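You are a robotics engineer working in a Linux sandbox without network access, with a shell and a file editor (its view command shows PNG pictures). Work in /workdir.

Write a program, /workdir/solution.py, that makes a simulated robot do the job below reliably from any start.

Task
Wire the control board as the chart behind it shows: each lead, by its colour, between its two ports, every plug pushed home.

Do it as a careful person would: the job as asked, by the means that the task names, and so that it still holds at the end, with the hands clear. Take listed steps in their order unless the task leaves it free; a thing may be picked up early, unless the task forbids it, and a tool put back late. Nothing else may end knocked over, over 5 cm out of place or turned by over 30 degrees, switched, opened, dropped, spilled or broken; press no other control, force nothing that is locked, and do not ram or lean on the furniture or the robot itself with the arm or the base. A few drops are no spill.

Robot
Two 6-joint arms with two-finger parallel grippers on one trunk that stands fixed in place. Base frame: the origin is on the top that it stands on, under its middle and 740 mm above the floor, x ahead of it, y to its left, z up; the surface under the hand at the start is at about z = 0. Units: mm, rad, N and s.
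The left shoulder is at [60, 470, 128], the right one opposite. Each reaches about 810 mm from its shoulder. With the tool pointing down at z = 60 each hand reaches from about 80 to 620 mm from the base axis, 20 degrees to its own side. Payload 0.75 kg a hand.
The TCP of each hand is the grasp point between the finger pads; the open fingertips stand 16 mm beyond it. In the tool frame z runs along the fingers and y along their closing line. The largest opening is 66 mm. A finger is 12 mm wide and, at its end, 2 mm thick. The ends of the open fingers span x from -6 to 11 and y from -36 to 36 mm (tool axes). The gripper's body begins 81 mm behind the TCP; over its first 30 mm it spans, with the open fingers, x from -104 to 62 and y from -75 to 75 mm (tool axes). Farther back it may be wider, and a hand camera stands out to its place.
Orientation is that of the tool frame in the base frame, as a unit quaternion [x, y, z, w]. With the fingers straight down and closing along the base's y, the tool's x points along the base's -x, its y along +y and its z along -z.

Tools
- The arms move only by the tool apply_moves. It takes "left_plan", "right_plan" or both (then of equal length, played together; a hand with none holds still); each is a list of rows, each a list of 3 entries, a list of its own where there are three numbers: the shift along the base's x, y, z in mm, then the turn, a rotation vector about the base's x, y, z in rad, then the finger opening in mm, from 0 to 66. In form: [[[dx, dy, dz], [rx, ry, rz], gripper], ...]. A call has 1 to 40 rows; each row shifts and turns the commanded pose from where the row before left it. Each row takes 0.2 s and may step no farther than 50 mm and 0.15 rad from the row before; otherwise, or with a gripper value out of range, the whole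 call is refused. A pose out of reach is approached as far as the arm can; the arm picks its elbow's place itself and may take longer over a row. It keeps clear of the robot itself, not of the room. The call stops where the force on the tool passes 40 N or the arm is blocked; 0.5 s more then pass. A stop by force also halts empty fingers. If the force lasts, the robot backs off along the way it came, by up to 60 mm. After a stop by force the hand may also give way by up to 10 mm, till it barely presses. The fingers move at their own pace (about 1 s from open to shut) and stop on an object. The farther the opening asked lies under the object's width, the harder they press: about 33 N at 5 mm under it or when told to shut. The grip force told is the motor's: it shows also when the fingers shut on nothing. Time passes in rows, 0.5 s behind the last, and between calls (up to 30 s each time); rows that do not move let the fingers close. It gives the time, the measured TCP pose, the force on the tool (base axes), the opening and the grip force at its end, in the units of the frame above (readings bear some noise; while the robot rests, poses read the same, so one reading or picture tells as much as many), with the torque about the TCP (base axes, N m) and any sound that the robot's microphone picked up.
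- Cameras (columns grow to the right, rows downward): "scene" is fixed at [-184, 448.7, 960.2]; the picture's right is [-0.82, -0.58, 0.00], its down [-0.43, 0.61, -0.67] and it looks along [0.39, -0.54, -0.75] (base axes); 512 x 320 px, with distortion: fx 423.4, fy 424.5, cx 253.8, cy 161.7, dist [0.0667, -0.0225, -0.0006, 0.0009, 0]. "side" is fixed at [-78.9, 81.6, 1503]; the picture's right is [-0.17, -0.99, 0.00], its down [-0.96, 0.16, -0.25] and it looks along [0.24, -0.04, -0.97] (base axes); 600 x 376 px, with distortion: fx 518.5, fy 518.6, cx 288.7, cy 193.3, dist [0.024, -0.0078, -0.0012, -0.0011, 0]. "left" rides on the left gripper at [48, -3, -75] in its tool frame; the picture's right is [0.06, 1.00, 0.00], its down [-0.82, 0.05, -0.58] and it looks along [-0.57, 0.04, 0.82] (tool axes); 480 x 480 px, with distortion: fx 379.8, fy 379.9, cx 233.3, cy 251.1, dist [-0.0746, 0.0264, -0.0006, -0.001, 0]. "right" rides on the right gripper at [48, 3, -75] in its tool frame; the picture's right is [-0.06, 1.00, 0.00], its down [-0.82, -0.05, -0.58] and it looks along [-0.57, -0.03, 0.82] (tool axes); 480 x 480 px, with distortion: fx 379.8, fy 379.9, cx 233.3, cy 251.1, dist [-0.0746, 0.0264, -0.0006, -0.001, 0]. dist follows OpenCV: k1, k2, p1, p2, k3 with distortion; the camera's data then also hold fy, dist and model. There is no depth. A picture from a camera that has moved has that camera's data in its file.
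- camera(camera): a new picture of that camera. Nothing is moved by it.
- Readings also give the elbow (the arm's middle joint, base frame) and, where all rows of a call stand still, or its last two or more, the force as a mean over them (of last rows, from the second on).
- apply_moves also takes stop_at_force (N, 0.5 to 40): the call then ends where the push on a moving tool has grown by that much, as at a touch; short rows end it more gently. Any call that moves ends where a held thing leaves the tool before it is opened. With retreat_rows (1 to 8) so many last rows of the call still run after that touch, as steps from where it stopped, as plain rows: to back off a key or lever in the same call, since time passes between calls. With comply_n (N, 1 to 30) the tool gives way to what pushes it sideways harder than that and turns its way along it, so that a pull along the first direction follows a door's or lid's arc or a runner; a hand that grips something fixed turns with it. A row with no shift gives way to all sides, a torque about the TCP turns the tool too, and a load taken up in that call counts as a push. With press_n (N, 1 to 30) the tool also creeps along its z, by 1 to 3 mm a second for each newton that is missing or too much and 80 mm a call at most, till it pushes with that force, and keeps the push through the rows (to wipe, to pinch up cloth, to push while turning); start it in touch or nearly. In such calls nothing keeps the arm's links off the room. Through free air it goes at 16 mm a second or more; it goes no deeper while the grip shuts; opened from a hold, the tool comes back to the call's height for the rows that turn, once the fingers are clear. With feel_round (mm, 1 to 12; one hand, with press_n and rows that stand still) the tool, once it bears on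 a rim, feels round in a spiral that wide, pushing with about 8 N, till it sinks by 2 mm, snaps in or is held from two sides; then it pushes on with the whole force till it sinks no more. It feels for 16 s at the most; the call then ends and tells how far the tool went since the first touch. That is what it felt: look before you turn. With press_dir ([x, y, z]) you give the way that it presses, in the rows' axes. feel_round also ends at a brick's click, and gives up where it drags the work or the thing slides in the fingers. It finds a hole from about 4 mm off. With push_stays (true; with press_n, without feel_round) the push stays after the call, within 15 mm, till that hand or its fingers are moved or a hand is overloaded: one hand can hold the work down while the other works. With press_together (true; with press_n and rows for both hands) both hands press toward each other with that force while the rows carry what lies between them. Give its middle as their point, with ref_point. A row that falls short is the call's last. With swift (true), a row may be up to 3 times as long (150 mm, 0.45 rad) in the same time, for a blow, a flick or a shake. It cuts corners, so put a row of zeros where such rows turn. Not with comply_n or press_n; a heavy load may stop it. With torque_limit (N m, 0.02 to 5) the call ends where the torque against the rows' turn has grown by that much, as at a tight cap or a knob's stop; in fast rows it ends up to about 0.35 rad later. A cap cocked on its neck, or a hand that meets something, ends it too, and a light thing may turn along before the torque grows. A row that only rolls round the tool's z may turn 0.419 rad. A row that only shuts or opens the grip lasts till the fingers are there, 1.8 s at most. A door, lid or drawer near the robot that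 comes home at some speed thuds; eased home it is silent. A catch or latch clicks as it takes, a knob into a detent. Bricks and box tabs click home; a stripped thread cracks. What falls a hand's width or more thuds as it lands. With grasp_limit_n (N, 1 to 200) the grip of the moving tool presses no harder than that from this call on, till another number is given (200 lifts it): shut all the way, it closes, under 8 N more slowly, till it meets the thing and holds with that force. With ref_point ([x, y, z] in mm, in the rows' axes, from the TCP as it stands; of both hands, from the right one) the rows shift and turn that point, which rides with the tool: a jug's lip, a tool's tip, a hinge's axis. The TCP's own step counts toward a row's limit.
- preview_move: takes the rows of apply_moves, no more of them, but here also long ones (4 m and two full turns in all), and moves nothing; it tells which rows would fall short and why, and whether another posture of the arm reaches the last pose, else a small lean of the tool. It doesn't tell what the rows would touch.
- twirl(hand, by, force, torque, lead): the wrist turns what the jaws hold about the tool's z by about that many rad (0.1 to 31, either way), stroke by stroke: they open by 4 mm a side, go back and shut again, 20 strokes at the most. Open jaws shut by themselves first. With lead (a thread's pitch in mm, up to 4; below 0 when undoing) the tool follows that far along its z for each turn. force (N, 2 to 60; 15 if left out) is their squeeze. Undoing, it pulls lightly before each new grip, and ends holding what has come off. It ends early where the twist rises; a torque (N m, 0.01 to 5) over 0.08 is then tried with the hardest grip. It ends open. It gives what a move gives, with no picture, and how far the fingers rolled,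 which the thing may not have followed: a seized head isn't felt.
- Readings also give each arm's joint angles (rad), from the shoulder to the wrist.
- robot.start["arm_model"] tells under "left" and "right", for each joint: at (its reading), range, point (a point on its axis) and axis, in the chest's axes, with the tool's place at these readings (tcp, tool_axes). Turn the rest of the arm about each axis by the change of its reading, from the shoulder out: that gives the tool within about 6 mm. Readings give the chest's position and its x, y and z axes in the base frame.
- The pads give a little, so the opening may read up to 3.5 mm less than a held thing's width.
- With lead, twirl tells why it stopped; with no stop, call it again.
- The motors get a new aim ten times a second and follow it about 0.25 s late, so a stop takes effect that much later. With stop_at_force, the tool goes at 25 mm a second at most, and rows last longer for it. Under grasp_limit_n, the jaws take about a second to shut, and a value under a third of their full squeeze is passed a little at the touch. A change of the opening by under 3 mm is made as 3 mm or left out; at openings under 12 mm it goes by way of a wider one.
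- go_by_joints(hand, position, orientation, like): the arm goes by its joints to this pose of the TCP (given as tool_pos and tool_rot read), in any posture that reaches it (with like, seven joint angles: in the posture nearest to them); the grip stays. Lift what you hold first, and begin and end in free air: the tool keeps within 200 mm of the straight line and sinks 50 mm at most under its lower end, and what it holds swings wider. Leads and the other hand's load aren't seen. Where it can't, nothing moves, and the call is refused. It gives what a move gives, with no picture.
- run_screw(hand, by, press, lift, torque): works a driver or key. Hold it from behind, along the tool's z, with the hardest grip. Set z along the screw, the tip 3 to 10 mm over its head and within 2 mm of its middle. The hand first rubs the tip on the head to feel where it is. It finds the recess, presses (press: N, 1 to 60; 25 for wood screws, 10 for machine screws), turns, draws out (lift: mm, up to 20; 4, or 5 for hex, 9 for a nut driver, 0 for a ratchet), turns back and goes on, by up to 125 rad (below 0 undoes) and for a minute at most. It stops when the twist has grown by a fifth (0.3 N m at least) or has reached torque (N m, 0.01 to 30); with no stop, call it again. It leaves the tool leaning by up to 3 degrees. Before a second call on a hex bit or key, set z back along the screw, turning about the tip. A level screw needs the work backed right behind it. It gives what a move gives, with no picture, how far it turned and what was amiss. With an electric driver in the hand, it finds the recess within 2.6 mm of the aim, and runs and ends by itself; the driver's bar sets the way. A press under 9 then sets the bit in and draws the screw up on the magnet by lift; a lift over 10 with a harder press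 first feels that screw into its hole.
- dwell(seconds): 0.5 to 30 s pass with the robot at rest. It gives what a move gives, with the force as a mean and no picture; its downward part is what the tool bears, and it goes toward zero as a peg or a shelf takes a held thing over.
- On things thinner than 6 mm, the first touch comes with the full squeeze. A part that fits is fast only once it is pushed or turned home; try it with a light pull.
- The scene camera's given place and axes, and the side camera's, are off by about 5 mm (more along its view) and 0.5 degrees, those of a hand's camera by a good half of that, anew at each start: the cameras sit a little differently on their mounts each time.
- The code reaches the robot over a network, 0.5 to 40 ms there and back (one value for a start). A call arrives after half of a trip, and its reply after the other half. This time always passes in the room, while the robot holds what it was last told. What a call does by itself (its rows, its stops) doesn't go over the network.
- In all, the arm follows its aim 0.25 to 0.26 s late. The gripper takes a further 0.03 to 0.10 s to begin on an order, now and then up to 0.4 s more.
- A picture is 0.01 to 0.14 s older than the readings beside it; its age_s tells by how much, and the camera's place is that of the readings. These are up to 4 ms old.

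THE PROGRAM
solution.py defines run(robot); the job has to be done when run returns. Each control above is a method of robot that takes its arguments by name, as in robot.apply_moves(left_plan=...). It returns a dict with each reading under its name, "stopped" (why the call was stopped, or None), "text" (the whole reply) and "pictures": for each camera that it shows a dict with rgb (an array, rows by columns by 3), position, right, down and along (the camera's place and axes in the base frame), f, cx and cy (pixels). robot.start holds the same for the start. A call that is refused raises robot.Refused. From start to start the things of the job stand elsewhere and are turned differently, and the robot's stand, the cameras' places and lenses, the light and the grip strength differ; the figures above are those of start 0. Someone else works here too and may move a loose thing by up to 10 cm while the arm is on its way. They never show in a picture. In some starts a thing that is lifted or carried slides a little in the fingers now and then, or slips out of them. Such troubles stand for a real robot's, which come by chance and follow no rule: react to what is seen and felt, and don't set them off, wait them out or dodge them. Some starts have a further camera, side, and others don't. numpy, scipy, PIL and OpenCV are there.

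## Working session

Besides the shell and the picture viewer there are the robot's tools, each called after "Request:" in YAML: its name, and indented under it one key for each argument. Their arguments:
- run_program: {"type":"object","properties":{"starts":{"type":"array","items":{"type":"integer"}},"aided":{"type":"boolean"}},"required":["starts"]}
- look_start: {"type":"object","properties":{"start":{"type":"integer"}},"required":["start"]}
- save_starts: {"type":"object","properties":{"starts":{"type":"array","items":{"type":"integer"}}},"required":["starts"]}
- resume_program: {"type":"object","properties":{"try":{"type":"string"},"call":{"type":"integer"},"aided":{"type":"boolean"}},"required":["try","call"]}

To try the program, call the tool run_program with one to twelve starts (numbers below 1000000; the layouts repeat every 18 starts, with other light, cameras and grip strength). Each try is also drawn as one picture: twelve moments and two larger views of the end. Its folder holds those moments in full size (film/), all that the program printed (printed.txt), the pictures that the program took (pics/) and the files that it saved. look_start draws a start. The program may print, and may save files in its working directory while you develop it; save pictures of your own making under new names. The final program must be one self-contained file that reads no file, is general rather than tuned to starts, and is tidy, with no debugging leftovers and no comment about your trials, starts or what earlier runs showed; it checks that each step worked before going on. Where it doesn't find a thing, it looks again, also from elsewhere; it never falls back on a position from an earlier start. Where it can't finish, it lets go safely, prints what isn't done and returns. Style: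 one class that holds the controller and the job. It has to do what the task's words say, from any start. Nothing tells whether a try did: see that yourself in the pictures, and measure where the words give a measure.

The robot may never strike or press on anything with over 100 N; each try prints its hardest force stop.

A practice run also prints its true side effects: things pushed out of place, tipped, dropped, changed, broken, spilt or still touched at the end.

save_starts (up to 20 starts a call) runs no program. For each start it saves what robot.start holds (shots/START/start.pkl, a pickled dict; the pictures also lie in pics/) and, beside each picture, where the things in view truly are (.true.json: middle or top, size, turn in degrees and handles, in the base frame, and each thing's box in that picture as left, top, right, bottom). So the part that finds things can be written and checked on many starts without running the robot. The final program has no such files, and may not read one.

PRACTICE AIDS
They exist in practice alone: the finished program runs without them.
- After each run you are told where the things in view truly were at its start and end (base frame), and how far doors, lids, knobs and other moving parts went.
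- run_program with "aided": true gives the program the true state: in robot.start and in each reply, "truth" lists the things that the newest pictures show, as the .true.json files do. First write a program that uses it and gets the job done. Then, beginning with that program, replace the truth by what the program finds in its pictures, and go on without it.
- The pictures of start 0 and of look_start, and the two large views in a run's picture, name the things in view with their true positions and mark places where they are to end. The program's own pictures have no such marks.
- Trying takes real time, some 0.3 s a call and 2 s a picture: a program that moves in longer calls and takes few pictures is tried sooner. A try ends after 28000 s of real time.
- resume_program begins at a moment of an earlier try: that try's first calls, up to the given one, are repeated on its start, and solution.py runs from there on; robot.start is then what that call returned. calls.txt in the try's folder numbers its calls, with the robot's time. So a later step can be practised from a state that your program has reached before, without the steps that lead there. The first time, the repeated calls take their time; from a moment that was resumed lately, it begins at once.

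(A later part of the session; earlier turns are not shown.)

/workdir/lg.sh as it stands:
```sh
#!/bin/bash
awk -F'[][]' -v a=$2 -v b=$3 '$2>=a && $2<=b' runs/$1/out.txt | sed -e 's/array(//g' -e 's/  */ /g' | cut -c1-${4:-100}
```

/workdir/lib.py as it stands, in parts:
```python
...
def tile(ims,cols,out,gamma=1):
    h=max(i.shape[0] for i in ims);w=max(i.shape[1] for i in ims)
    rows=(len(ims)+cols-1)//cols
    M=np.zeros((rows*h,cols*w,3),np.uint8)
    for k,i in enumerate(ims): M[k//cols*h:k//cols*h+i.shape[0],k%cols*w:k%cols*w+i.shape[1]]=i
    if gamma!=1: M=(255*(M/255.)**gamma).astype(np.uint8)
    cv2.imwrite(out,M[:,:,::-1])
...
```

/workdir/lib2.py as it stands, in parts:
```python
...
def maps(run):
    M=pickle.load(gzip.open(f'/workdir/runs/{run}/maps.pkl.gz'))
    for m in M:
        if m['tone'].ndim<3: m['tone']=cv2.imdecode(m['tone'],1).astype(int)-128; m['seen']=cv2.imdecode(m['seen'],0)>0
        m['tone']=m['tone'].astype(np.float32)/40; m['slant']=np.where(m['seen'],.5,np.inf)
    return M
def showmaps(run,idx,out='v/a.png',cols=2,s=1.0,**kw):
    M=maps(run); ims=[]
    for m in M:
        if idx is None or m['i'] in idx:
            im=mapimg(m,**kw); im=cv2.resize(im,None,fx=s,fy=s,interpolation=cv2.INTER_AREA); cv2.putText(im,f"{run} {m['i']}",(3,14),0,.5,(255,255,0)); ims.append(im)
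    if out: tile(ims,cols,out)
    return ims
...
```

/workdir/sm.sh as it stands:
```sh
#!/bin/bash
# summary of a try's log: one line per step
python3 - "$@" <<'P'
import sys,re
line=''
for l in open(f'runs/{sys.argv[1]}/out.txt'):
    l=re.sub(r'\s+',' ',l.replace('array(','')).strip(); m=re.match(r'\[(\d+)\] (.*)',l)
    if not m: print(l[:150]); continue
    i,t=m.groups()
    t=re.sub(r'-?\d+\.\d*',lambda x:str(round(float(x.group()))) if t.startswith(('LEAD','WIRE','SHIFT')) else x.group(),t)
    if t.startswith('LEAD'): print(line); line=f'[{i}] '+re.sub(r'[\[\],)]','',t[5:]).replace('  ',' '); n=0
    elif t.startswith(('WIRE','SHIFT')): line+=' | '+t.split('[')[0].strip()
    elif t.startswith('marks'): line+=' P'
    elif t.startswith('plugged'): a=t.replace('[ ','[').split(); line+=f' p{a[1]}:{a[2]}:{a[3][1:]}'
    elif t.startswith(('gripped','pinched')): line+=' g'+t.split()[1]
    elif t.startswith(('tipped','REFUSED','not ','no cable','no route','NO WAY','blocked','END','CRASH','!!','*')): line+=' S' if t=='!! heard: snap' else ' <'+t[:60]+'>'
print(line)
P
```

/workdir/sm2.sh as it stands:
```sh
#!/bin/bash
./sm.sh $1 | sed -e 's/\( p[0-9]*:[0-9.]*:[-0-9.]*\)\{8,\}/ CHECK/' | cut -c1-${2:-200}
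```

Request:
run_program:
  starts: [102,103,104,105,106,107,108,109,110,111,112,117]
  aided: true

```text
start 102: the program ran to its end; ended at 906 s after 613 calls; force stops 0; side effects: none; picture: runs/030_start102/film.png
truly, at the start (base frame, mm): red lead middle [282.0, 147.0, 3.0]; red plug middle [284.0, 278.0, 6.0], turned -1.0 degrees; red plug middle [279.0, 16.0, 6.0], turned 179.0 degrees; blue lead middle [151.0, 44.0, 3.0]; blue plug middle [124.0, 173.0, 7.0], turned 12.0 degrees; blue plug middle [178.0, -86.0, 7.0], turned -168.0 degrees; white lead middle [362.0, 155.0, 3.0]; white plug middle [336.0, 283.0, 6.0], turned 11.0 degrees; white plug middle [387.0, 27.0, 6.0], turned -169.0 degrees; orange lead middle [363.0, -238.0, 3.0]; orange plug middle [333.0, -111.0, 6.0], turned 13.0 degrees; orange plug middle [392.0, -366.0, 6.0], turned -167.0 degrees; yellow lead middle [162.0, -113.0, 9.0]; yellow plug middle [174.0, 18.0, 7.0], turned -6.0 degrees; yellow plug middle [149.0, -245.0, 7.0], turned 174.0 degrees; green lead middle [224.0, -184.0, 3.0]
truly, at the end (base frame, mm): red lead middle [334.0, 200.0, 15.0]; red plug middle [406.0, 242.0, 24.0], turned -90.0 degrees; red plug middle [406.0, 183.0, 24.0], turned -89.0 degrees; blue lead middle [338.0, 74.0, 18.0]; blue plug middle [407.0, 141.0, 24.0], turned -89.0 degrees; blue plug middle [407.0, 23.0, 24.0], turned -90.0 degrees; white lead middle [336.0, 23.0, 16.0]; white plug middle [406.0, 82.0, 24.0], turned -90.0 degrees; white plug middle [406.0, -19.0, 24.0], turned -90.0 degrees; orange lead middle [336.0, -119.0, 15.0]; orange plug middle [406.0, -61.0, 24.0], turned -91.0 degrees; orange plug middle [405.0, -162.0, 23.0], turned -90.0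 degrees; yellow lead middle [337.0, -168.0, 25.0]; yellow plug middle [407.0, -103.0, 24.0], turned -90.0 degrees; yellow plug middle [407.0, -221.0, 24.0], turned -90.0 degrees; green lead middle [332.0, -301.0, 17.0]
All leads are wired.

start 103: the program ran to its end; ended at 1073 s after 685 calls; force stops 0; side effects: none; picture: runs/030_start103/film.png
truly, at the start (base frame, mm): red lead middle [281.0, 115.0, 3.0]; red plug middle [278.0, 246.0, 6.0], turned 1.0 degrees; red plug middle [285.0, -15.0, 6.0], turned -179.0 degrees; blue lead middle [169.0, 101.0, 3.0]; blue plug middle [187.0, 232.0, 7.0], turned -8.0 degrees; blue plug middle [151.0, -31.0, 7.0], turned 172.0 degrees; white lead middle [334.0, 118.0, 3.0]; white plug middle [340.0, 249.0, 6.0], turned -3.0 degrees; white plug middle [328.0, -12.0, 6.0], turned 177.0 degrees; orange lead middle [391.0, -177.0, 3.0]; orange plug middle [386.0, -46.0, 6.0], turned 2.0 degrees; orange plug middle [394.0, -307.0, 6.0], turned -178.0 degrees; yellow lead middle [198.0, -236.0, 3.0]; yellow plug middle [155.0, -110.0, 7.0], turned 19.0 degrees; yellow plug middle [241.0, -361.0, 7.0], turned -161.0 degrees; green lead middle [324.0, -234.0, 3.0]
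truly, at the end (base frame, mm): red lead middle [334.0, 200.0, 15.0]; red plug middle [406.0, 242.0, 24.0], turned -89.0 degrees; red plug middle [406.0, 183.0, 24.0], turned -88.0 degrees; blue lead middle [338.0, 74.0, 18.0]; blue plug middle [407.0, 141.0, 24.0], turned -89.0 degrees; blue plug middle [407.0, 23.0, 24.0], turned -89.0 degrees; white lead middle [336.0, 24.0, 15.0]; white plug middle [405.0, 82.0, 24.0], turned -90.0 degrees; white plug middle [406.0, -19.0, 24.0], turned -90.0 degrees; orange lead middle [336.0, -116.0, 14.0]; orange plug middle [406.0, -61.0, 24.0], turned -91.0 degrees; orange plug middle [406.0, -162.0, 24.0], turned -90.0 degrees; yellow lead middle [338.0, -169.0, 18.0]; yellow plug middle [407.0, -103.0, 24.0], turned -90.0 degrees; yellow plug middle [408.0, -221.0, 24.0], turned -90.0 degrees; green lead middle [332.0, -300.0, 17.0]
All leads are wired.

start 104: the program ran to its end; ended at 1021 s after 668 calls; force stops 0; side effects: none; picture: runs/030_start104/film.png
truly, at the start (base frame, mm): red lead middle [294.0, 162.0, 3.0]; red plug middle [288.0, 293.0, 6.0], turned 3.0 degrees; red plug middle [300.0, 32.0, 6.0], turned -177.0 degrees; blue lead middle [164.0, 82.0, 3.0]; blue plug middle [167.0, 215.0, 7.0], turned -2.0 degrees; blue plug middle [160.0, -50.0, 7.0], turned 178.0 degrees; white lead middle [348.0, 147.0, 3.0]; white plug middle [357.0, 277.0, 6.0], turned -4.0 degrees; white plug middle [339.0, 17.0, 6.0], turned 176.0 degrees; orange lead middle [394.0, -266.0, 3.0]; orange plug middle [391.0, -135.0, 6.0], turned 1.0 degrees; orange plug middle [396.0, -397.0, 6.0], turned -179.0 degrees; yellow lead middle [196.0, -229.0, 3.0]; yellow plug middle [211.0, -98.0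, 7.0], turned -7.0 degrees; yellow plug middle [180.0, -361.0, 7.0], turned 173.0 degrees; green lead middle [295.0, -247.0, 3.0]
truly, at the end (base frame, mm): red lead middle [334.0, 200.0, 16.0]; red plug middle [406.0, 242.0, 24.0], turned -90.0 degrees; red plug middle [406.0, 183.0, 24.0], turned -89.0 degrees; blue lead middle [338.0, 74.0, 18.0]; blue plug middle [407.0, 141.0, 24.0], turned -90.0 degrees; blue plug middle [407.0, 22.0, 24.0], turned -88.0 degrees; white lead middle [336.0, 24.0, 15.0]; white plug middle [405.0, 82.0, 24.0], turned -90.0 degrees; white plug middle [405.0, -19.0, 24.0], turned -90.0 degrees; orange lead middle [336.0, -119.0, 17.0]; orange plug middle [406.0, -61.0, 25.0], turned -90.0 degrees; orange plug middle [406.0, -162.0, 24.0], turned -90.0 degrees; yellow lead middle [338.0, -169.0, 18.0]; yellow plug middle [407.0, -103.0, 24.0], turned -90.0 degrees; yellow plug middle [407.0, -221.0, 24.0], turned -90.0 degrees; green lead middle [332.0, -301.0, 16.0]
All leads are wired.

start 105: the program ran to its end; ended at 914 s after 634 calls; force stops 0; side effects: none; picture: runs/030_start105/film.png
truly, at the start (base frame, mm): red lead middle [288.0, 153.0, 3.0]; red plug middle [288.0, 284.0, 6.0], turned 0.0 degrees; red plug middle [288.0, 22.0, 6.0], turned 180.0 degrees; blue lead middle [172.0, 105.0, 3.0]; blue plug middle [169.0, 236.0, 7.0], turned 0.0 degrees; blue plug middle [167.0, -29.0, 7.0], turned 180.0 degrees; white lead middle [334.0, 126.0, 3.0]; white plug middle [327.0, 256.0, 6.0], turned 3.0 degrees; white plug middle [342.0, -4.0, 6.0], turned -177.0 degrees; orange lead middle [350.0, -211.0, 3.0]; orange plug middle [374.0, -82.0, 6.0], turned -11.0 degrees; orange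 plug middle [326.0, -339.0, 6.0], turned 169.0 degrees; yellow lead middle [166.0, -81.0, 9.0]; yellow plug middle [153.0, 50.0, 7.0], turned 6.0 degrees; yellow plug middle [179.0, -214.0, 7.0], turned -174.0 degrees; green lead middle [291.0, -235.0, 3.0]
truly, at the end (base frame, mm): red lead middle [334.0, 200.0, 16.0]; red plug middle [406.0, 242.0, 24.0], turned -89.0 degrees; red plug middle [406.0, 183.0, 24.0], turned -89.0 degrees; blue lead middle [338.0, 75.0, 18.0]; blue plug middle [407.0, 141.0, 24.0], turned -90.0 degrees; blue plug middle [407.0, 23.0, 24.0], turned -89.0 degrees; white lead middle [336.0, 23.0, 15.0]; white plug middle [405.0, 82.0, 24.0], turned -89.0 degrees; white plug middle [405.0, -19.0, 23.0], turned -89.0 degrees; orange lead middle [336.0, -119.0, 16.0]; orange plug middle [406.0, -60.0, 23.0], turned -92.0 degrees; orange plug middle [406.0, -162.0, 24.0], turned -90.0 degrees; yellow lead middle [337.0, -167.0, 24.0]; yellow plug middle [407.0, -103.0, 24.0], turned -91.0 degrees; yellow plug middle [407.0, -221.0, 24.0], turned -91.0 degrees; green lead middle [332.0, -295.0, 14.0]
All leads are wired.

start 106: the program ran to its end; ended at 848 s after 559 calls; force stops 0; side effects: none; picture: runs/030_start106/film.png
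truly, at the start (base frame, mm): red lead middle [341.0, 24.0, 3.0]; red plug middle [320.0, 152.0, 6.0], turned 9.0 degrees; red plug middle [362.0, -105.0, 6.0], turned -171.0 degrees; blue lead middle [211.0, 31.0, 3.0]; blue plug middle [231.0, 162.0, 7.0], turned -9.0 degrees; blue plug middle [190.0, -100.0, 7.0], turned 171.0 degrees; white lead middle [382.0, -76.0, 3.0]; white plug middle [375.0, 54.0, 6.0], turned 3.0 degrees; white plug middle [388.0, -206.0, 6.0], turned -177.0 degrees; orange lead middle [327.0, -214.0, 3.0]; orange plug middle [329.0, -83.0, 6.0], turned 0.0 degrees; orange plug middle [321.0, -344.0, 6.0], turned 176.0 degrees; yellow lead middle [241.0, -338.0, 3.0]; yellow plug middle [242.0, -206.0, 7.0], turned 0.0 degrees; yellow plug middle [241.0, -471.0, 7.0], turned 180.0 degrees; green lead middle [308.0, -345.0, 3.0]
truly, at the end (base frame, mm): red lead middle [335.0, 99.0, 13.0]; red plug middle [406.0, 142.0, 24.0], turned -89.0 degrees; red plug middle [406.0, 83.0, 24.0], turned -89.0 degrees; blue lead middle [337.0, -26.0, 17.0]; blue plug middle [407.0, 41.0, 24.0], turned -89.0 degrees; blue plug middle [407.0, -77.0, 24.0], turned -90.0 degrees; white lead middle [336.0, -77.0, 15.0]; white plug middle [405.0, -18.0, 24.0], turned -90.0 degrees; white plug middle [405.0, -119.0, 24.0], turned -90.0 degrees; orange lead middle [338.0, -223.0, 15.0]; orange plug middle [406.0, -161.0, 24.0], turned -90.0 degrees; orange plug middle [406.0, -262.0, 24.0], turned -90.0 degrees; yellow lead middle [338.0, -269.0, 18.0]; yellow plug middle [407.0, -203.0, 24.0], turned -90.0 degrees; yellow plug middle [407.0, -321.0, 24.0], turned -91.0 degrees; green lead middle [332.0, -400.0, 16.0]
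All leads are wired.

start 107: the program ran to its end; ended at 889 s after 624 calls; force stops 0; side effects: none; picture: runs/030_start107/film.png
truly, at the start (base frame, mm): red lead middle [303.0, 124.0, 3.0]; red plug middle [308.0, 255.0, 6.0], turned -3.0 degrees; red plug middle [297.0, -7.0, 6.0], turned 177.0 degrees; blue lead middle [166.0, 64.0, 4.0]; blue plug middle [182.0, 195.0, 7.0], turned -8.0 degrees; blue plug middle [146.0, -68.0, 7.0], turned 172.0 degrees; white lead middle [365.0, 128.0, 3.0]; white plug middle [369.0, 258.0, 6.0], turned -2.0 degrees; white plug middle [362.0, -3.0, 6.0], turned 178.0 degrees; orange lead middle [348.0, -257.0, 3.0]; orange plug middle [357.0, -126.0, 6.0], turned -4.0 degrees; orange plug middle [338.0, -387.0, 6.0], turned 176.0 degrees; yellow lead middle [166.0, -108.0, 3.0]; yellow plug middle [136.0, 21.0, 7.0], turned 13.0 degrees; yellow plug middle [195.0, -238.0, 7.0], turned -167.0 degrees; green lead middle [386.0, -229.0, 3.0]
truly, at the end (base frame, mm): red lead middle [334.0, 199.0, 16.0]; red plug middle [406.0, 242.0, 24.0], turned -89.0 degrees; red plug middle [406.0, 183.0, 24.0], turned -88.0 degrees; blue lead middle [338.0, 75.0, 18.0]; blue plug middle [407.0, 141.0, 24.0], turned -90.0 degrees; blue plug middle [407.0, 23.0, 24.0], turned -89.0 degrees; white lead middle [336.0, 23.0, 15.0]; white plug middle [405.0, 82.0, 24.0], turned -90.0 degrees; white plug middle [405.0, -19.0, 23.0], turned -90.0 degrees; orange lead middle [337.0, -120.0, 16.0]; orange plug middle [406.0, -61.0, 24.0], turned -90.0 degrees; orange plug middle [406.0, -162.0, 24.0], turned -90.0 degrees; yellow lead middle [338.0, -169.0, 18.0]; yellow plug middle [408.0, -103.0,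 24.0], turned -90.0 degrees; yellow plug middle [407.0, -221.0, 24.0], turned -91.0 degrees; green lead middle [332.0, -299.0, 16.0]
All leads are wired.

start 108: the program ran to its end; ended at 1320 s after 800 calls; force stops 1, the hardest at 40 N; side effects: none; picture: runs/030_start108/film.png
truly, at the start (base frame, mm): red lead middle [329.0, -38.0, 3.0]; red plug middle [325.0, 93.0, 6.0], turned 2.0 degrees; red plug middle [333.0, -168.0, 6.0], turned -178.0 degrees; blue lead middle [178.0, -41.0, 3.0]; blue plug middle [159.0, 90.0, 7.0], turned 8.0 degrees; blue plug middle [197.0, -172.0, 7.0], turned -172.0 degrees; white lead middle [378.0, -72.0, 3.0]; white plug middle [366.0, 58.0, 6.0], turned 5.0 degrees; white plug middle [389.0, -202.0, 6.0], turned -175.0 degrees; orange lead middle [346.0, -389.0, 3.0]; orange plug middle [346.0, -259.0, 6.0], turned 0.0 degrees; orange plug middle [345.0, -520.0, 6.0], turned 180.0 degrees; yellow lead middle [248.0, -290.0, 3.0]; yellow plug middle [250.0, -158.0, 7.0], turned -1.0 degrees; yellow plug middle [246.0, -423.0, 7.0], turned 179.0 degrees; green lead middle [305.0, -408.0, 3.0]
truly, at the end (base frame, mm): red lead middle [335.0, 59.0, 19.0]; red plug middle [406.0, 92.0, 24.0], turned -91.0 degrees; red plug middle [406.0, 33.0, 23.0], turned -90.0 degrees; blue lead middle [338.0, -74.0, 18.0]; blue plug middle [407.0, -8.0, 24.0], turned -92.0 degrees; blue plug middle [407.0, -127.0, 24.0], turned -90.0 degrees; white lead middle [336.0, -126.0, 16.0]; white plug middle [406.0, -68.0, 24.0], turned -90.0 degrees; white plug middle [405.0, -169.0, 24.0], turned -90.0 degrees; orange lead middle [340.0, -266.0, 22.0]; orange plug middle [406.0, -210.0, 24.0],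 turned -92.0 degrees; orange plug middle [406.0, -312.0, 24.0], turned -90.0 degrees; yellow lead middle [339.0, -319.0, 15.0]; yellow plug middle [408.0, -253.0, 24.0], turned -90.0 degrees; yellow plug middle [408.0, -371.0, 24.0], turned -90.0 degrees; green lead middle [333.0, -451.0, 17.0]
All leads are wired.

start 109: the program ran to its end; ended at 961 s after 615 calls; force stops 0; side effects: none; picture: runs/030_start109/film.png
truly, at the start (base frame, mm): red lead middle [258.0, 214.0, 3.0]; red plug middle [207.0, 334.0, 6.0], turned 19.0 degrees; red plug middle [326.0, 103.0, 6.0], turned -143.0 degrees; blue lead middle [139.0, 168.0, 3.0]; blue plug middle [126.0, 300.0, 7.0], turned 6.0 degrees; blue plug middle [152.0, 36.0, 7.0], turned -174.0 degrees; white lead middle [264.0, 231.0, 5.0]; white plug middle [296.0, 357.0, 6.0], turned -19.0 degrees; white plug middle [263.0, 103.0, 6.0], turned -172.0 degrees; orange lead middle [333.0, -208.0, 3.0]; orange plug middle [323.0, -77.0, 6.0], turned 4.0 degrees; yellow lead middle [110.0, -107.0, 3.0]; yellow plug middle [105.0, 25.0, 7.0], turned 2.0 degrees; yellow plug middle [116.0, -239.0, 7.0], turned -178.0 degrees; green lead middle [233.0, -103.0, 3.0]; green plug middle [237.0, 29.0, 7.0], turned -2.0 degrees
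truly, at the end (base frame, mm): red lead middle [285.0, 249.0, 13.0]; red plug middle [356.0, 292.0, 24.0], turned -90.0 degrees; red plug middle [356.0, 232.0, 24.0], turned -88.0 degrees; blue lead middle [288.0, 123.0, 18.0]; blue plug middle [357.0, 191.0, 24.0], turned -89.0 degrees; blue plug middle [357.0, 73.0, 24.0], turned -89.0 degrees; white lead middle [286.0, 75.0, 15.0]; white plug middle [355.0, 132.0, 24.0], turned -90.0 degrees; white plug middle [355.0, 31.0, 24.0], turned -90.0 degrees; orange lead middle [287.0, -69.0, 14.0]; orange plug middle [356.0, -11.0, 23.0], turned -91.0 degrees; orange plug middle [356.0, -112.0, 24.0], turned -91.0 degrees; yellow lead middle [288.0, -119.0, 18.0]; yellow plug middle [357.0, -53.0, 24.0], turned -91.0 degrees; yellow plug middle [357.0, -171.0, 24.0], turned -90.0 degrees; green lead middle [282.0, -249.0, 18.0]
All leads are wired.

start 110: the program ran to its end; ended at 870 s after 590 calls; force stops 0; side effects: none; picture: runs/030_start110/film.png
truly, at the start (base frame, mm): red lead middle [302.0, 133.0, 3.0]; red plug middle [303.0, 264.0, 6.0], turned -1.0 degrees; red plug middle [301.0, 3.0, 6.0], turned 179.0 degrees; blue lead middle [183.0, 108.0, 3.0]; blue plug middle [181.0, 241.0, 7.0], turned 1.0 degrees; blue plug middle [186.0, -24.0, 7.0], turned -179.0 degrees; white lead middle [350.0, 191.0, 3.0]; white plug middle [343.0, 321.0, 6.0], turned 3.0 degrees; white plug middle [357.0, 60.0, 6.0], turned -177.0 degrees; orange lead middle [358.0, -277.0, 3.0]; orange plug middle [347.0, -146.0, 6.0], turned 5.0 degrees; orange plug middle [368.0, -407.0, 6.0], turned -175.0 degrees; yellow lead middle [180.0, -196.0, 3.0]; yellow plug middle [131.0, -73.0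, 7.0], turned 22.0 degrees; yellow plug middle [229.0, -319.0, 7.0], turned -158.0 degrees; green lead middle [305.0, -264.0, 3.0]
truly, at the end (base frame, mm): red lead middle [333.0, 201.0, 15.0]; red plug middle [405.0, 242.0, 24.0], turned -90.0 degrees; red plug middle [406.0, 183.0, 23.0], turned -90.0 degrees; blue lead middle [338.0, 74.0, 17.0]; blue plug middle [407.0, 141.0, 24.0], turned -90.0 degrees; blue plug middle [407.0, 23.0, 24.0], turned -89.0 degrees; white lead middle [336.0, 24.0, 15.0]; white plug middle [405.0, 82.0, 24.0], turned -90.0 degrees; white plug middle [405.0, -19.0, 24.0], turned -90.0 degrees; orange lead middle [337.0, -125.0, 16.0]; orange plug middle [405.0, -62.0, 24.0], turned -87.0 degrees; orange plug middle [406.0, -163.0, 24.0], turned -88.0 degrees; yellow lead middle [338.0, -168.0, 19.0]; yellow plug middle [407.0, -102.0, 24.0], turned -91.0 degrees; yellow plug middle [407.0, -221.0, 24.0], turned -90.0 degrees; green lead middle [333.0, -302.0, 15.0]
All leads are wired.

start 111: the program ran to its end; ended at 1445 s after 823 calls; force stops 0; side effects: none; picture: runs/030_start111/film.png
truly, at the start (base frame, mm): red lead middle [330.0, 20.0, 3.0]; red plug middle [380.0, 141.0, 6.0], turned -22.0 degrees; red plug middle [281.0, -101.0, 6.0], turned 158.0 degrees; blue lead middle [161.0, -51.0, 3.0]; blue plug middle [138.0, 79.0, 7.0], turned 10.0 degrees; blue plug middle [185.0, -182.0, 7.0], turned -170.0 degrees; white lead middle [363.0, 85.0, 4.0]; white plug middle [354.0, 217.0, 6.0], turned 7.0 degrees; white plug middle [384.0, -43.0, 6.0], turned -173.0 degrees; orange lead middle [361.0, -260.0, 3.0]; orange plug middle [362.0, -130.0, 6.0], turned 0.0 degrees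; orange plug middle [360.0, -391.0, 6.0], turned 180.0 degrees; yellow lead middle [322.0, -302.0, 3.0]; yellow plug middle [321.0, -170.0, 7.0], turned 0.0 degrees; yellow plug middle [323.0, -435.0, 7.0], turned -180.0 degrees; green lead middle [373.0, -389.0, 3.0]
truly, at the end (base frame, mm): red lead middle [334.0, 100.0, 16.0]; red plug middle [406.0, 142.0, 24.0], turned -89.0 degrees; red plug middle [406.0, 83.0, 24.0], turned -89.0 degrees; blue lead middle [338.0, -25.0, 18.0]; blue plug middle [407.0, 41.0, 24.0], turned -90.0 degrees; blue plug middle [407.0, -77.0, 24.0], turned -90.0 degrees; white lead middle [335.0, -73.0, 16.0]; white plug middle [405.0, -18.0, 24.0], turned -90.0 degrees; white plug middle [406.0, -119.0, 24.0], turned -90.0 degrees; orange lead middle [336.0, -211.0, 15.0]; orange plug middle [406.0, -262.0, 25.0], turned 94.0 degrees; orange plug middle [406.0, -160.0, 24.0], turned -92.0 degrees; yellow lead middle [338.0, -269.0, 16.0]; yellow plug middle [407.0, -203.0, 24.0], turned -90.0 degrees; yellow plug middle [408.0, -321.0, 24.0], turned -90.0 degrees; green lead middle [330.0, -393.0, 21.0]
All leads are wired.

start 112: the program ran to its end; ended at 929 s after 642 calls; force stops 0; side effects: none; picture: runs/030_start112/film.png
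truly, at the start (base frame, mm): red lead middle [353.0, 40.0, 3.0]; red plug middle [324.0, 167.0, 7.0], turned 14.0 degrees; red plug middle [382.0, -88.0, 6.0], turned -167.0 degrees; blue lead middle [192.0, 68.0, 3.0]; blue plug middle [190.0, 200.0, 7.0], turned 1.0 degrees; blue plug middle [193.0, -65.0, 7.0], turned -179.0 degrees; white lead middle [343.0, 155.0, 3.0]; white plug middle [356.0, 285.0, 6.0], turned -6.0 degrees; white plug middle [329.0, 25.0, 6.0], turned 174.0 degrees; orange lead middle [325.0, -224.0, 3.0]; orange plug middle [326.0, -93.0, 6.0], turned -1.0 degrees; orange plug middle [323.0, -355.0, 6.0], turned 179.0 degrees; yellow lead middle [152.0, -124.0, 3.0]; yellow plug middle [136.0, 8.0, 7.0], turned 7.0 degrees; yellow plug middle [167.0, -255.0, 7.0], turned -173.0 degrees; green lead middle [261.0, -172.0, 3.0]
truly, at the end (base frame, mm): red lead middle [334.0, 200.0, 18.0]; red plug middle [406.0, 242.0, 24.0], turned -90.0 degrees; red plug middle [406.0, 183.0, 24.0], turned -89.0 degrees; blue lead middle [338.0, 74.0, 18.0]; blue plug middle [407.0, 141.0, 24.0], turned -89.0 degrees; blue plug middle [407.0, 23.0, 24.0], turned -89.0 degrees; white lead middle [336.0, 23.0, 16.0]; white plug middle [405.0, 82.0, 24.0], turned -90.0 degrees; white plug middle [406.0, -19.0, 24.0], turned -90.0 degrees; orange lead middle [336.0, -118.0, 14.0]; orange plug middle [406.0, -61.0, 24.0], turned -91.0 degrees; orange plug middle [406.0, -162.0, 23.0], turned -91.0 degrees; yellow lead middle [338.0, -169.0, 17.0]; yellow plug middle [408.0, -103.0, 24.0], turned -90.0 degrees; yellow plug middle [407.0, -221.0, 24.0], turned -90.0 degrees; green lead middle [332.0, -300.0, 16.0]
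All leads are wired.

start 117: the program ran to its end; ended at 1248 s after 783 calls; force stops 0; side effects: none; picture: runs/030_start117/film.png
truly, at the start (base frame, mm): red lead middle [250.0, 166.0, 3.0]; red plug middle [239.0, 296.0, 6.0], turned 5.0 degrees; red plug middle [261.0, 36.0, 6.0], turned -175.0 degrees; blue lead middle [153.0, 130.0, 3.0]; blue plug middle [161.0, 262.0, 7.0], turned -3.0 degrees; blue plug middle [145.0, -2.0, 7.0], turned 177.0 degrees; white lead middle [335.0, 182.0, 3.0]; white plug middle [334.0, 312.0, 6.0], turned 1.0 degrees; white plug middle [337.0, 51.0, 6.0], turned -179.0 degrees; orange lead middle [293.0, -190.0, 3.0]; orange plug middle [305.0, -61.0, 6.0], turned -2.0 degrees; orange plug middle [286.0, -319.0, 6.0], turned -179.0 degrees; yellow lead middle [185.0, -165.0, 3.0]; yellow plug middle [185.0, -33.0, 7.0], turned 0.0 degrees; yellow plug middle [185.0, -297.0, 7.0], turned 180.0 degrees; green lead middle [296.0, -217.0, 5.0]
truly, at the end (base frame, mm): red lead middle [284.0, 250.0, 13.0]; red plug middle [356.0, 292.0, 24.0], turned -89.0 degrees; red plug middle [355.0, 233.0, 23.0], turned -89.0 degrees; blue lead middle [288.0, 124.0, 18.0]; blue plug middle [358.0, 191.0, 24.0], turned -90.0 degrees; blue plug middle [357.0, 72.0, 24.0], turned -89.0 degrees; white lead middle [286.0, 74.0, 15.0]; white plug middle [355.0, 132.0, 24.0], turned -90.0 degrees; white plug middle [356.0, 31.0, 24.0], turned -90.0 degrees; orange lead middle [288.0, -66.0, 18.0]; orange plug middle [356.0, -10.0, 24.0], turned -92.0 degrees; orange plug middle [355.0, -112.0, 25.0], turned -88.0 degrees; yellow lead middle [287.0, -118.0, 22.0]; yellow plug middle [357.0, -53.0, 24.0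], turned -90.0 degrees; yellow plug middle [357.0, -171.0, 24.0], turned -91.0 degrees; green lead middle [283.0, -249.0, 13.0]
All leads are wired.
```

```bash
cd /workdir; for s in 108 111 117 103; do n=030_start$s; echo "== $n"; ./sm2.sh $n 400 | sed -E 's/ p[0-9]+:[0-9.]+:[-0-9.]+//g' | cut -c1-150 | grep -vE 'WIRE [0-9]+ (left|right) [0-9]+ -?[0-9]+ g1[145]\.[0-9] P S *$' | head -28; done
```

```text
== 030_start108

[64] white -56 265 96 -29 -30 -84 t 128 | WIRE 97 right 3 0
[67] white -31 -30 -90 -56 266 96 t 141 | SHIFT 47 right 16 218
[177] orange -108 -241 -90 t 318 <NO WAY inf 187.29565761924954>
[179] orange -109 -241 -90 t 323 <NO WAY inf 186.43980307284806>
[181] orange -109 -241 -90 t 327 <NO WAY inf 188.9619373810122>
[183] orange -109 -242 -90 t 331 <NO WAY inf 186.5385123012312>
[185] orange -108 -242 -90 t 336 <NO WAY inf None>
[187] orange -108 -242 -90 t 338 | SHIFT 60 right UNPLUG g11.3 <!! heard: pop>
[248] orange -96 -188 -54 t 439 | SHIFT 176 right 5 inf g1.9
[263] orange -102 -207 -78 t 465 | SHIFT 105 right 5 inf g2.7
[281] orange -106 -198 -78 t 499 | SHIFT 137 right 5 inf g1.7
[297] orange -107 -208 -84 t 528 | SHIFT 115 right 5 inf g2.7
[313] orange -144 -183 -84 t 560 <NO WAY inf None>
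[315] orange -144 -184 -84 t 563 | SHIFT 69 right UNPLUG g11.3 <!! heard: pop>
[337] red -92 293 84 -109 -2 -96 t 609 | WIRE 136 left 0 0 g11.3 P P S
[387] red -124 73 -84 t 680 | SHIFT 63 left 5 247 g2.1
[407] red -188 116 -102 t 724 | SHIFT 153 left 5 inf g1.9
[426] red -193 122 -120 t 767 | SHIFT 81 left 5 inf g2.1
[655] blue -242 194 126 t 1110 | WIRE 72 right 2 0 g14.9 P <!! heard: snap row 3 (right hand): FORCE at 40 N ;>
[723] orange -175 36 90 t 1206 | WIRE 52 right 6 0 g11.3 P S CHECK <END t 1289.9 snaps 14 [0, 1, 2, 3, 4, 5, 6, 7, 8, 9, 10, 11]>
== 030_start111

[167] white -22 32 -11 t 266 | WIRE 36 right 5 0 g15.1 P P S
[214] orange -57 22 85 -58 -271 -89 t 325 <NO WAY 484.23084607709825 347.32558341662025>
[216] orange -57 23 85 -58 -268 -89 t 338 <NO WAY 467.61618348942034 360.03443472697825>
[218] orange -56 22 85 -57 -266 -89 t 350 <NO WAY 468.57670173741 360.1665344889467>
[220] orange -60 -268 -95 -56 22 85 t 360 <NO WAY 468.6637796155048 None>
[222] orange -57 22 85 -58 -270 -89 t 363 <NO WAY 467.8873486413447 360.03443472697825>
[224] orange -60 -265 -95 -57 22 85 t 373 <NO WAY 468.71489639191407 348.8577074088797>
[226] orange -60 -264 -95 -57 22 85 t 382 <NO WAY 468.60004645507166 348.8648582838583>
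[228] orange -60 -264 -95 -57 22 85 t 391 <NO WAY 468.60004645507166 None>
[303] yellow -97 -306 -95 -95 -19 85 t 524 | WIRE 200 right 7 0 g15.0 P P S
[345] yellow -178 -250 -107 t 581 | WIRE 49 right 9 0 g15.0 P P S
[427] blue -252 184 133 t 688 | SHIFT 46 right 16 inf g15.0
[482] orange -57 20 85 -60 -267 -95 t 789 | WIRE 543 right 8 0 g11.6 P P S
[554] orange t 915 <NO WAY inf inf>
[576] orange t 975 <NO WAY inf inf>
[602] orange t 1040 <NO WAY inf inf>
[627] orange t 1112 <NO WAY inf inf>
[648] orange t 1166 <NO WAY inf None>
[675] orange t 1242 | SHIFT 50 right UNPLUG g11.6 <!! heard: pop>
[729] orange -130 34 31 t 1326 | WIRE 41 right 6 0 g11.6 P S CHECK <END t 1426.1 snaps 13 [0, 1, 2, 3, 4, 5, 6, 7, 8, 9, 10, 11]>
== 030_start117

[69] white -36 320 90 -33 19 -90 t 161 | SHIFT 48 left 5 inf g2.3
[194] green -1 -364 -42 t 360 | SHIFT 165 right 5 inf g2.3
[212] green -267 -144 132 t 399 | SHIFT 139 right 5 inf g2.9
[228] green -282 -221 174 t 432 | SHIFT 136 right 5 inf g2.2
[246] green -277 -236 174 t 468 | SHIFT 137 right 5 inf g2.2
[264] green -271 -279 -168 t 503 <NO WAY inf None>
[266] green -273 -278 -168 t 507 | SHIFT 145 right UNPLUG g15.0 <!! heard: pop>
[288] green -122 119 60 -205 -154 -120 t 551 | SHIFT 55 right 16 inf g16.0
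[307] green -125 120 60 -125 -138 -72 t 591 | WIRE 47 right 11 0 g14.8 P P S
[357] green -130 -84 78 t 655 | SHIFT 68 right 5 inf g2.5
[441] orange -187 -206 -114 t 775 | SHIFT 163 left 5 inf g1.8
[574] yellow -187 -320 -90 -184 -34 84 t 969 | WIRE 61 right 7 0 g15.0 P P S
[654] blue -208 267 84 -228 -25 -96 t 1084 | WIRE 56 left 2 0 g14.8 P P S
[705] blue -228 25 -132 t 1144 | WIRE 68 left 4 0 g14.8 P S CHECK <END t 1228.2 snaps 13 [0, 1, 2, 3, 4, 5, 6, 7, 8, 9, 10, 11]>
== 030_start103

[68] orange -34 9 90 -25 -283 -90 t 136 | SHIFT 51 right 5 inf g2.3
[113] orange -82 -232 -72 t 210 | SHIFT 71 right 5 inf g2.6
[130] orange -112 -206 -78 t 245 | WIRE 104 right 8 0 g11.3 P P S
[282] white -94 9 -96 -79 306 84 t 497 | WIRE 77 left 3 0 g14.8 P P S
[333] white -75 -67 -48 t 560 | WIRE 111 right 5 0 <not takeable False>
[338] white -75 -67 -48 t 572 | WIRE 231 right 5 0 <not takeable False>
[342] white -75 -67 -48 t 585 | SHIFT 66 left 5 351 g2.3
[361] white -141 -53 -84 t 632 | WIRE 59 right 5 0 g14.8 P P P S
[607] blue -245 42 -138 t 958 | WIRE 74 left 4 0 g14.8 P S CHECK <END t 1045.0 snaps 12 [0, 1, 2, 3, 4, 5, 6, 7, 8, 9, 10, 11]>
```

View /workdir/runs/030_start111/film.png

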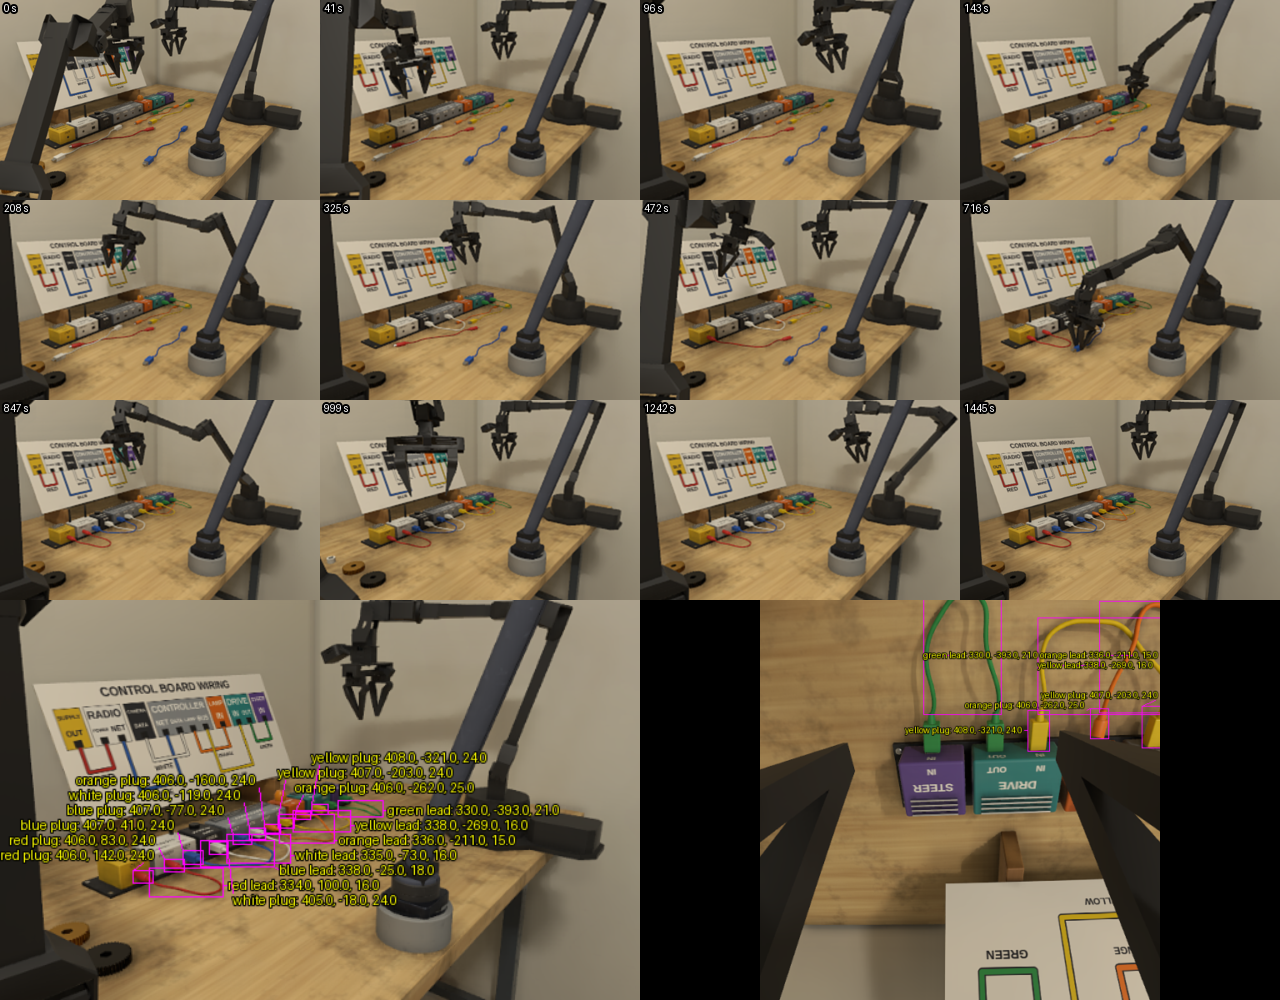

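```bash
cd /workdir && ./sm2.sh 030_start108 150 | sed -n 2,9p | cut -c1-110; ./sm2.sh 030_start111 150 | sed -n 2,5p| cut -c1-110; python -c "
from lib2 import *
M=maps('030_start108'); print([m['i'] for m in M])
ims=showmaps('030_start108',[M[4]['i'],177,248,313],out=None,x0=-300,x1=30,y0=-420,y1=130)+showmaps('030_start111',[214,482,554,675],out=None,x0=-300,x1=30,y0=-420,y1=130)
tile(ims,2,'v/a.png')"
```

```text
[64] white -56 265 96 -29 -30 -84 t 128 | WIRE 97 right 3 0
[67] white -31 -30 -90 -56 266 96 t 141 | SHIFT 47 right 16 218
[70] white -30 -31 -90 -55 263 96 t 162 | WIRE 217 right 3 0 g14.7 P S p3:0.98:0.3
[107] white -13 -70 -42 t 230 | WIRE 67 right 5 24 g14.7 P S p5:0.82:-0.4
[143] orange -74 -348 -90 -71 -56 84 t 275 | WIRE 88 right 6 0 g11.3 P S p6:1.0:0.6
[177] orange -108 -241 -90 t 318 <NO WAY inf 187.29565761924954>
[179] orange -109 -241 -90 t 323 <NO WAY inf 186.43980307284806>
[181] orange -109 -241 -90 t 327 <NO WAY inf 188.9619373810122>
[61] green -62 -396 -95 -32 -107 79 t 114 | WIRE 83 right 11 0 g15.0 P S p11:0.98:0.9
[94] green -28 -106 37 t 156 | WIRE 83 right 10 0 g15.0 P S p10:0.89:0.1
[132] white -35 82 -83 -68 373 97 t 208 | WIRE 102 left 3 0 g15.0 P S p3:1.0:-0.
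[167] white -22 32 -11 t 266 | WIRE 36 right 5 0 g15.1 P P S p5:0.83:0.2
[64, 67, 70, 107, 143, 177, 179, 181, 183, 185, 187, 212, 248, 263, 281, 297, 313, 315, 337, 387, 407, 426, 446, 481, 513, 547, 580, 620, 655, 691, 723, 799]
```

View /workdir/v/a.png

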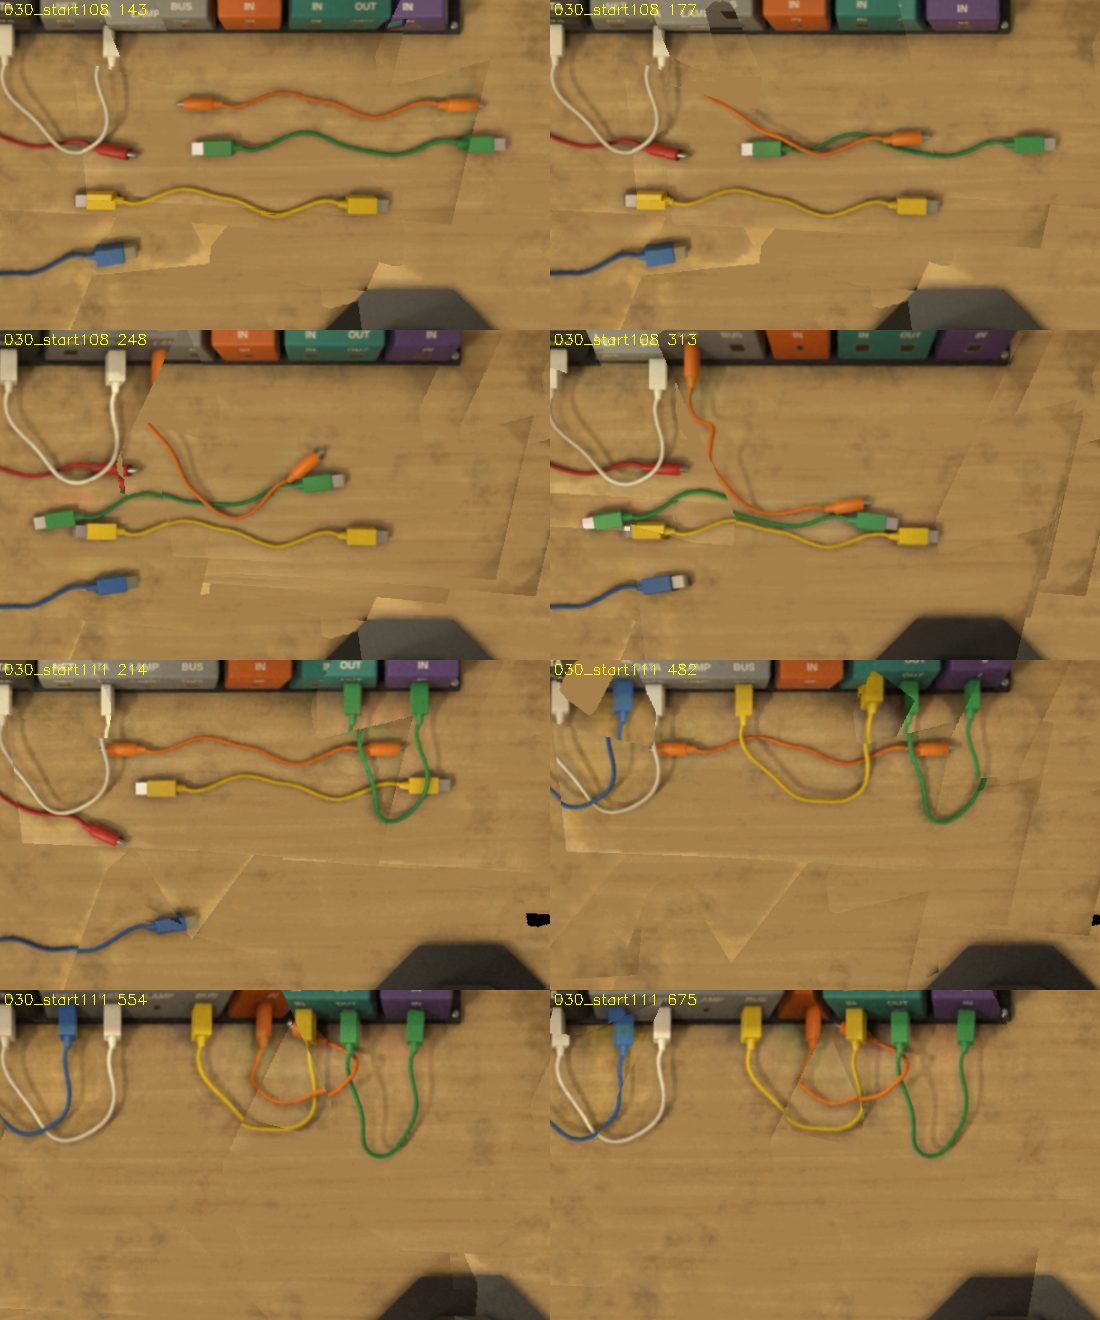

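```bash
cd /workdir && ./lg.sh 030_start108 64 70 200; ./sm2.sh 030_start117 150 | sed -n 2,7p | cut -c1-110; grep -n "WIRE\|SHIFT" runs/030_start117/out.txt | sed -n 4,10p | cut -c1-170;  python -c "
from lib2 import *
M=maps('030_start117'); print([m['i'] for m in M])
ims=showmaps('030_start117',[M[3]['i'],194,212,228,246,264],out=None,x0=-340,x1=30,y0=-460,y1=60)
tile(ims,3,'v/a.png')"
```

```text
[64] LEAD white [[-56.3, 265.2, 95.7]), [-28.7, -29.9, -84.3])] t 128.1
[64] WIRE 97 right 3 0 [-56.3 265.2 -63.6 -55. ]
[67] LEAD white [[-30.9, -30.4, -90.3]), [-55.8, 265.7, 95.7])] t 140.8
[67] SHIFT 47 right 16.0 217.7879823904753 [ -54.4 251.3 -181.8 269.4 -188.3 282.3] 117.0
[70] LEAD white [[-30. , -31.4, -90.3]), [-54.9, 263.2, 95.7])] t 161.8
[70] WIRE 217 right 3 0 [-54.9 263.2 -63.7 -55. ]
[69] white -36 320 90 -33 19 -90 t 161 | SHIFT 48 left 5 inf g2.3
[85] white -26 -3 -84 -82 293 108 t 205 | WIRE 86 left 3 0 g15.0 P S p3:1.0:0.2
[123] white -21 -44 -35 t 265 | WIRE 48 left 5 0 g14.8 P S p5:0.81:0.2
[160] green -16 -361 -72 -123 -90 102 t 316 | WIRE 109 right 10 0 g14.8 P S p10:0.89:0.8
[194] green -1 -364 -42 t 360 | SHIFT 165 right 5 inf g2.3
[212] green -267 -144 132 t 399 | SHIFT 139 right 5 inf g2.9
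48:[160]  WIRE 109 right 10 0 [-122.8  -90.4  -39.3 -385.5]
66:[194]  SHIFT 165 right 5.0 inf [ -42.9 -331.8 -207.4 -183.7 -282.  -143.7] 151.38948471800092
69:[212]  SHIFT 139 right 5.0 inf [-230.6 -182.6 -213.2 -223.  -298.3 -212.4] 175.83443578646688
72:[228]  SHIFT 136 right 5.0 inf [-229.3 -226.9 -212.5 -236.3 -297.9 -239.6] -174.8314901538576
75:[246]  SHIFT 137 right 5.0 inf [-224.5 -239.  -207.4 -262.3 -290.1 -280.7] -160.4293836126147
80:[266]  SHIFT 145 right UNPLUG [-130.  120.]
86:[288]  SHIFT 55 right 16.0 inf [-197.6 -141.9 -131.  -124.5 -123.2 -136.7] -57.985540540540605
[69, 85, 123, 160, 194, 212, 228, 246, 264, 266, 288, 307, 357, 374, 409, 441, 461, 503, 538, 574, 616, 654, 705, 782]
```

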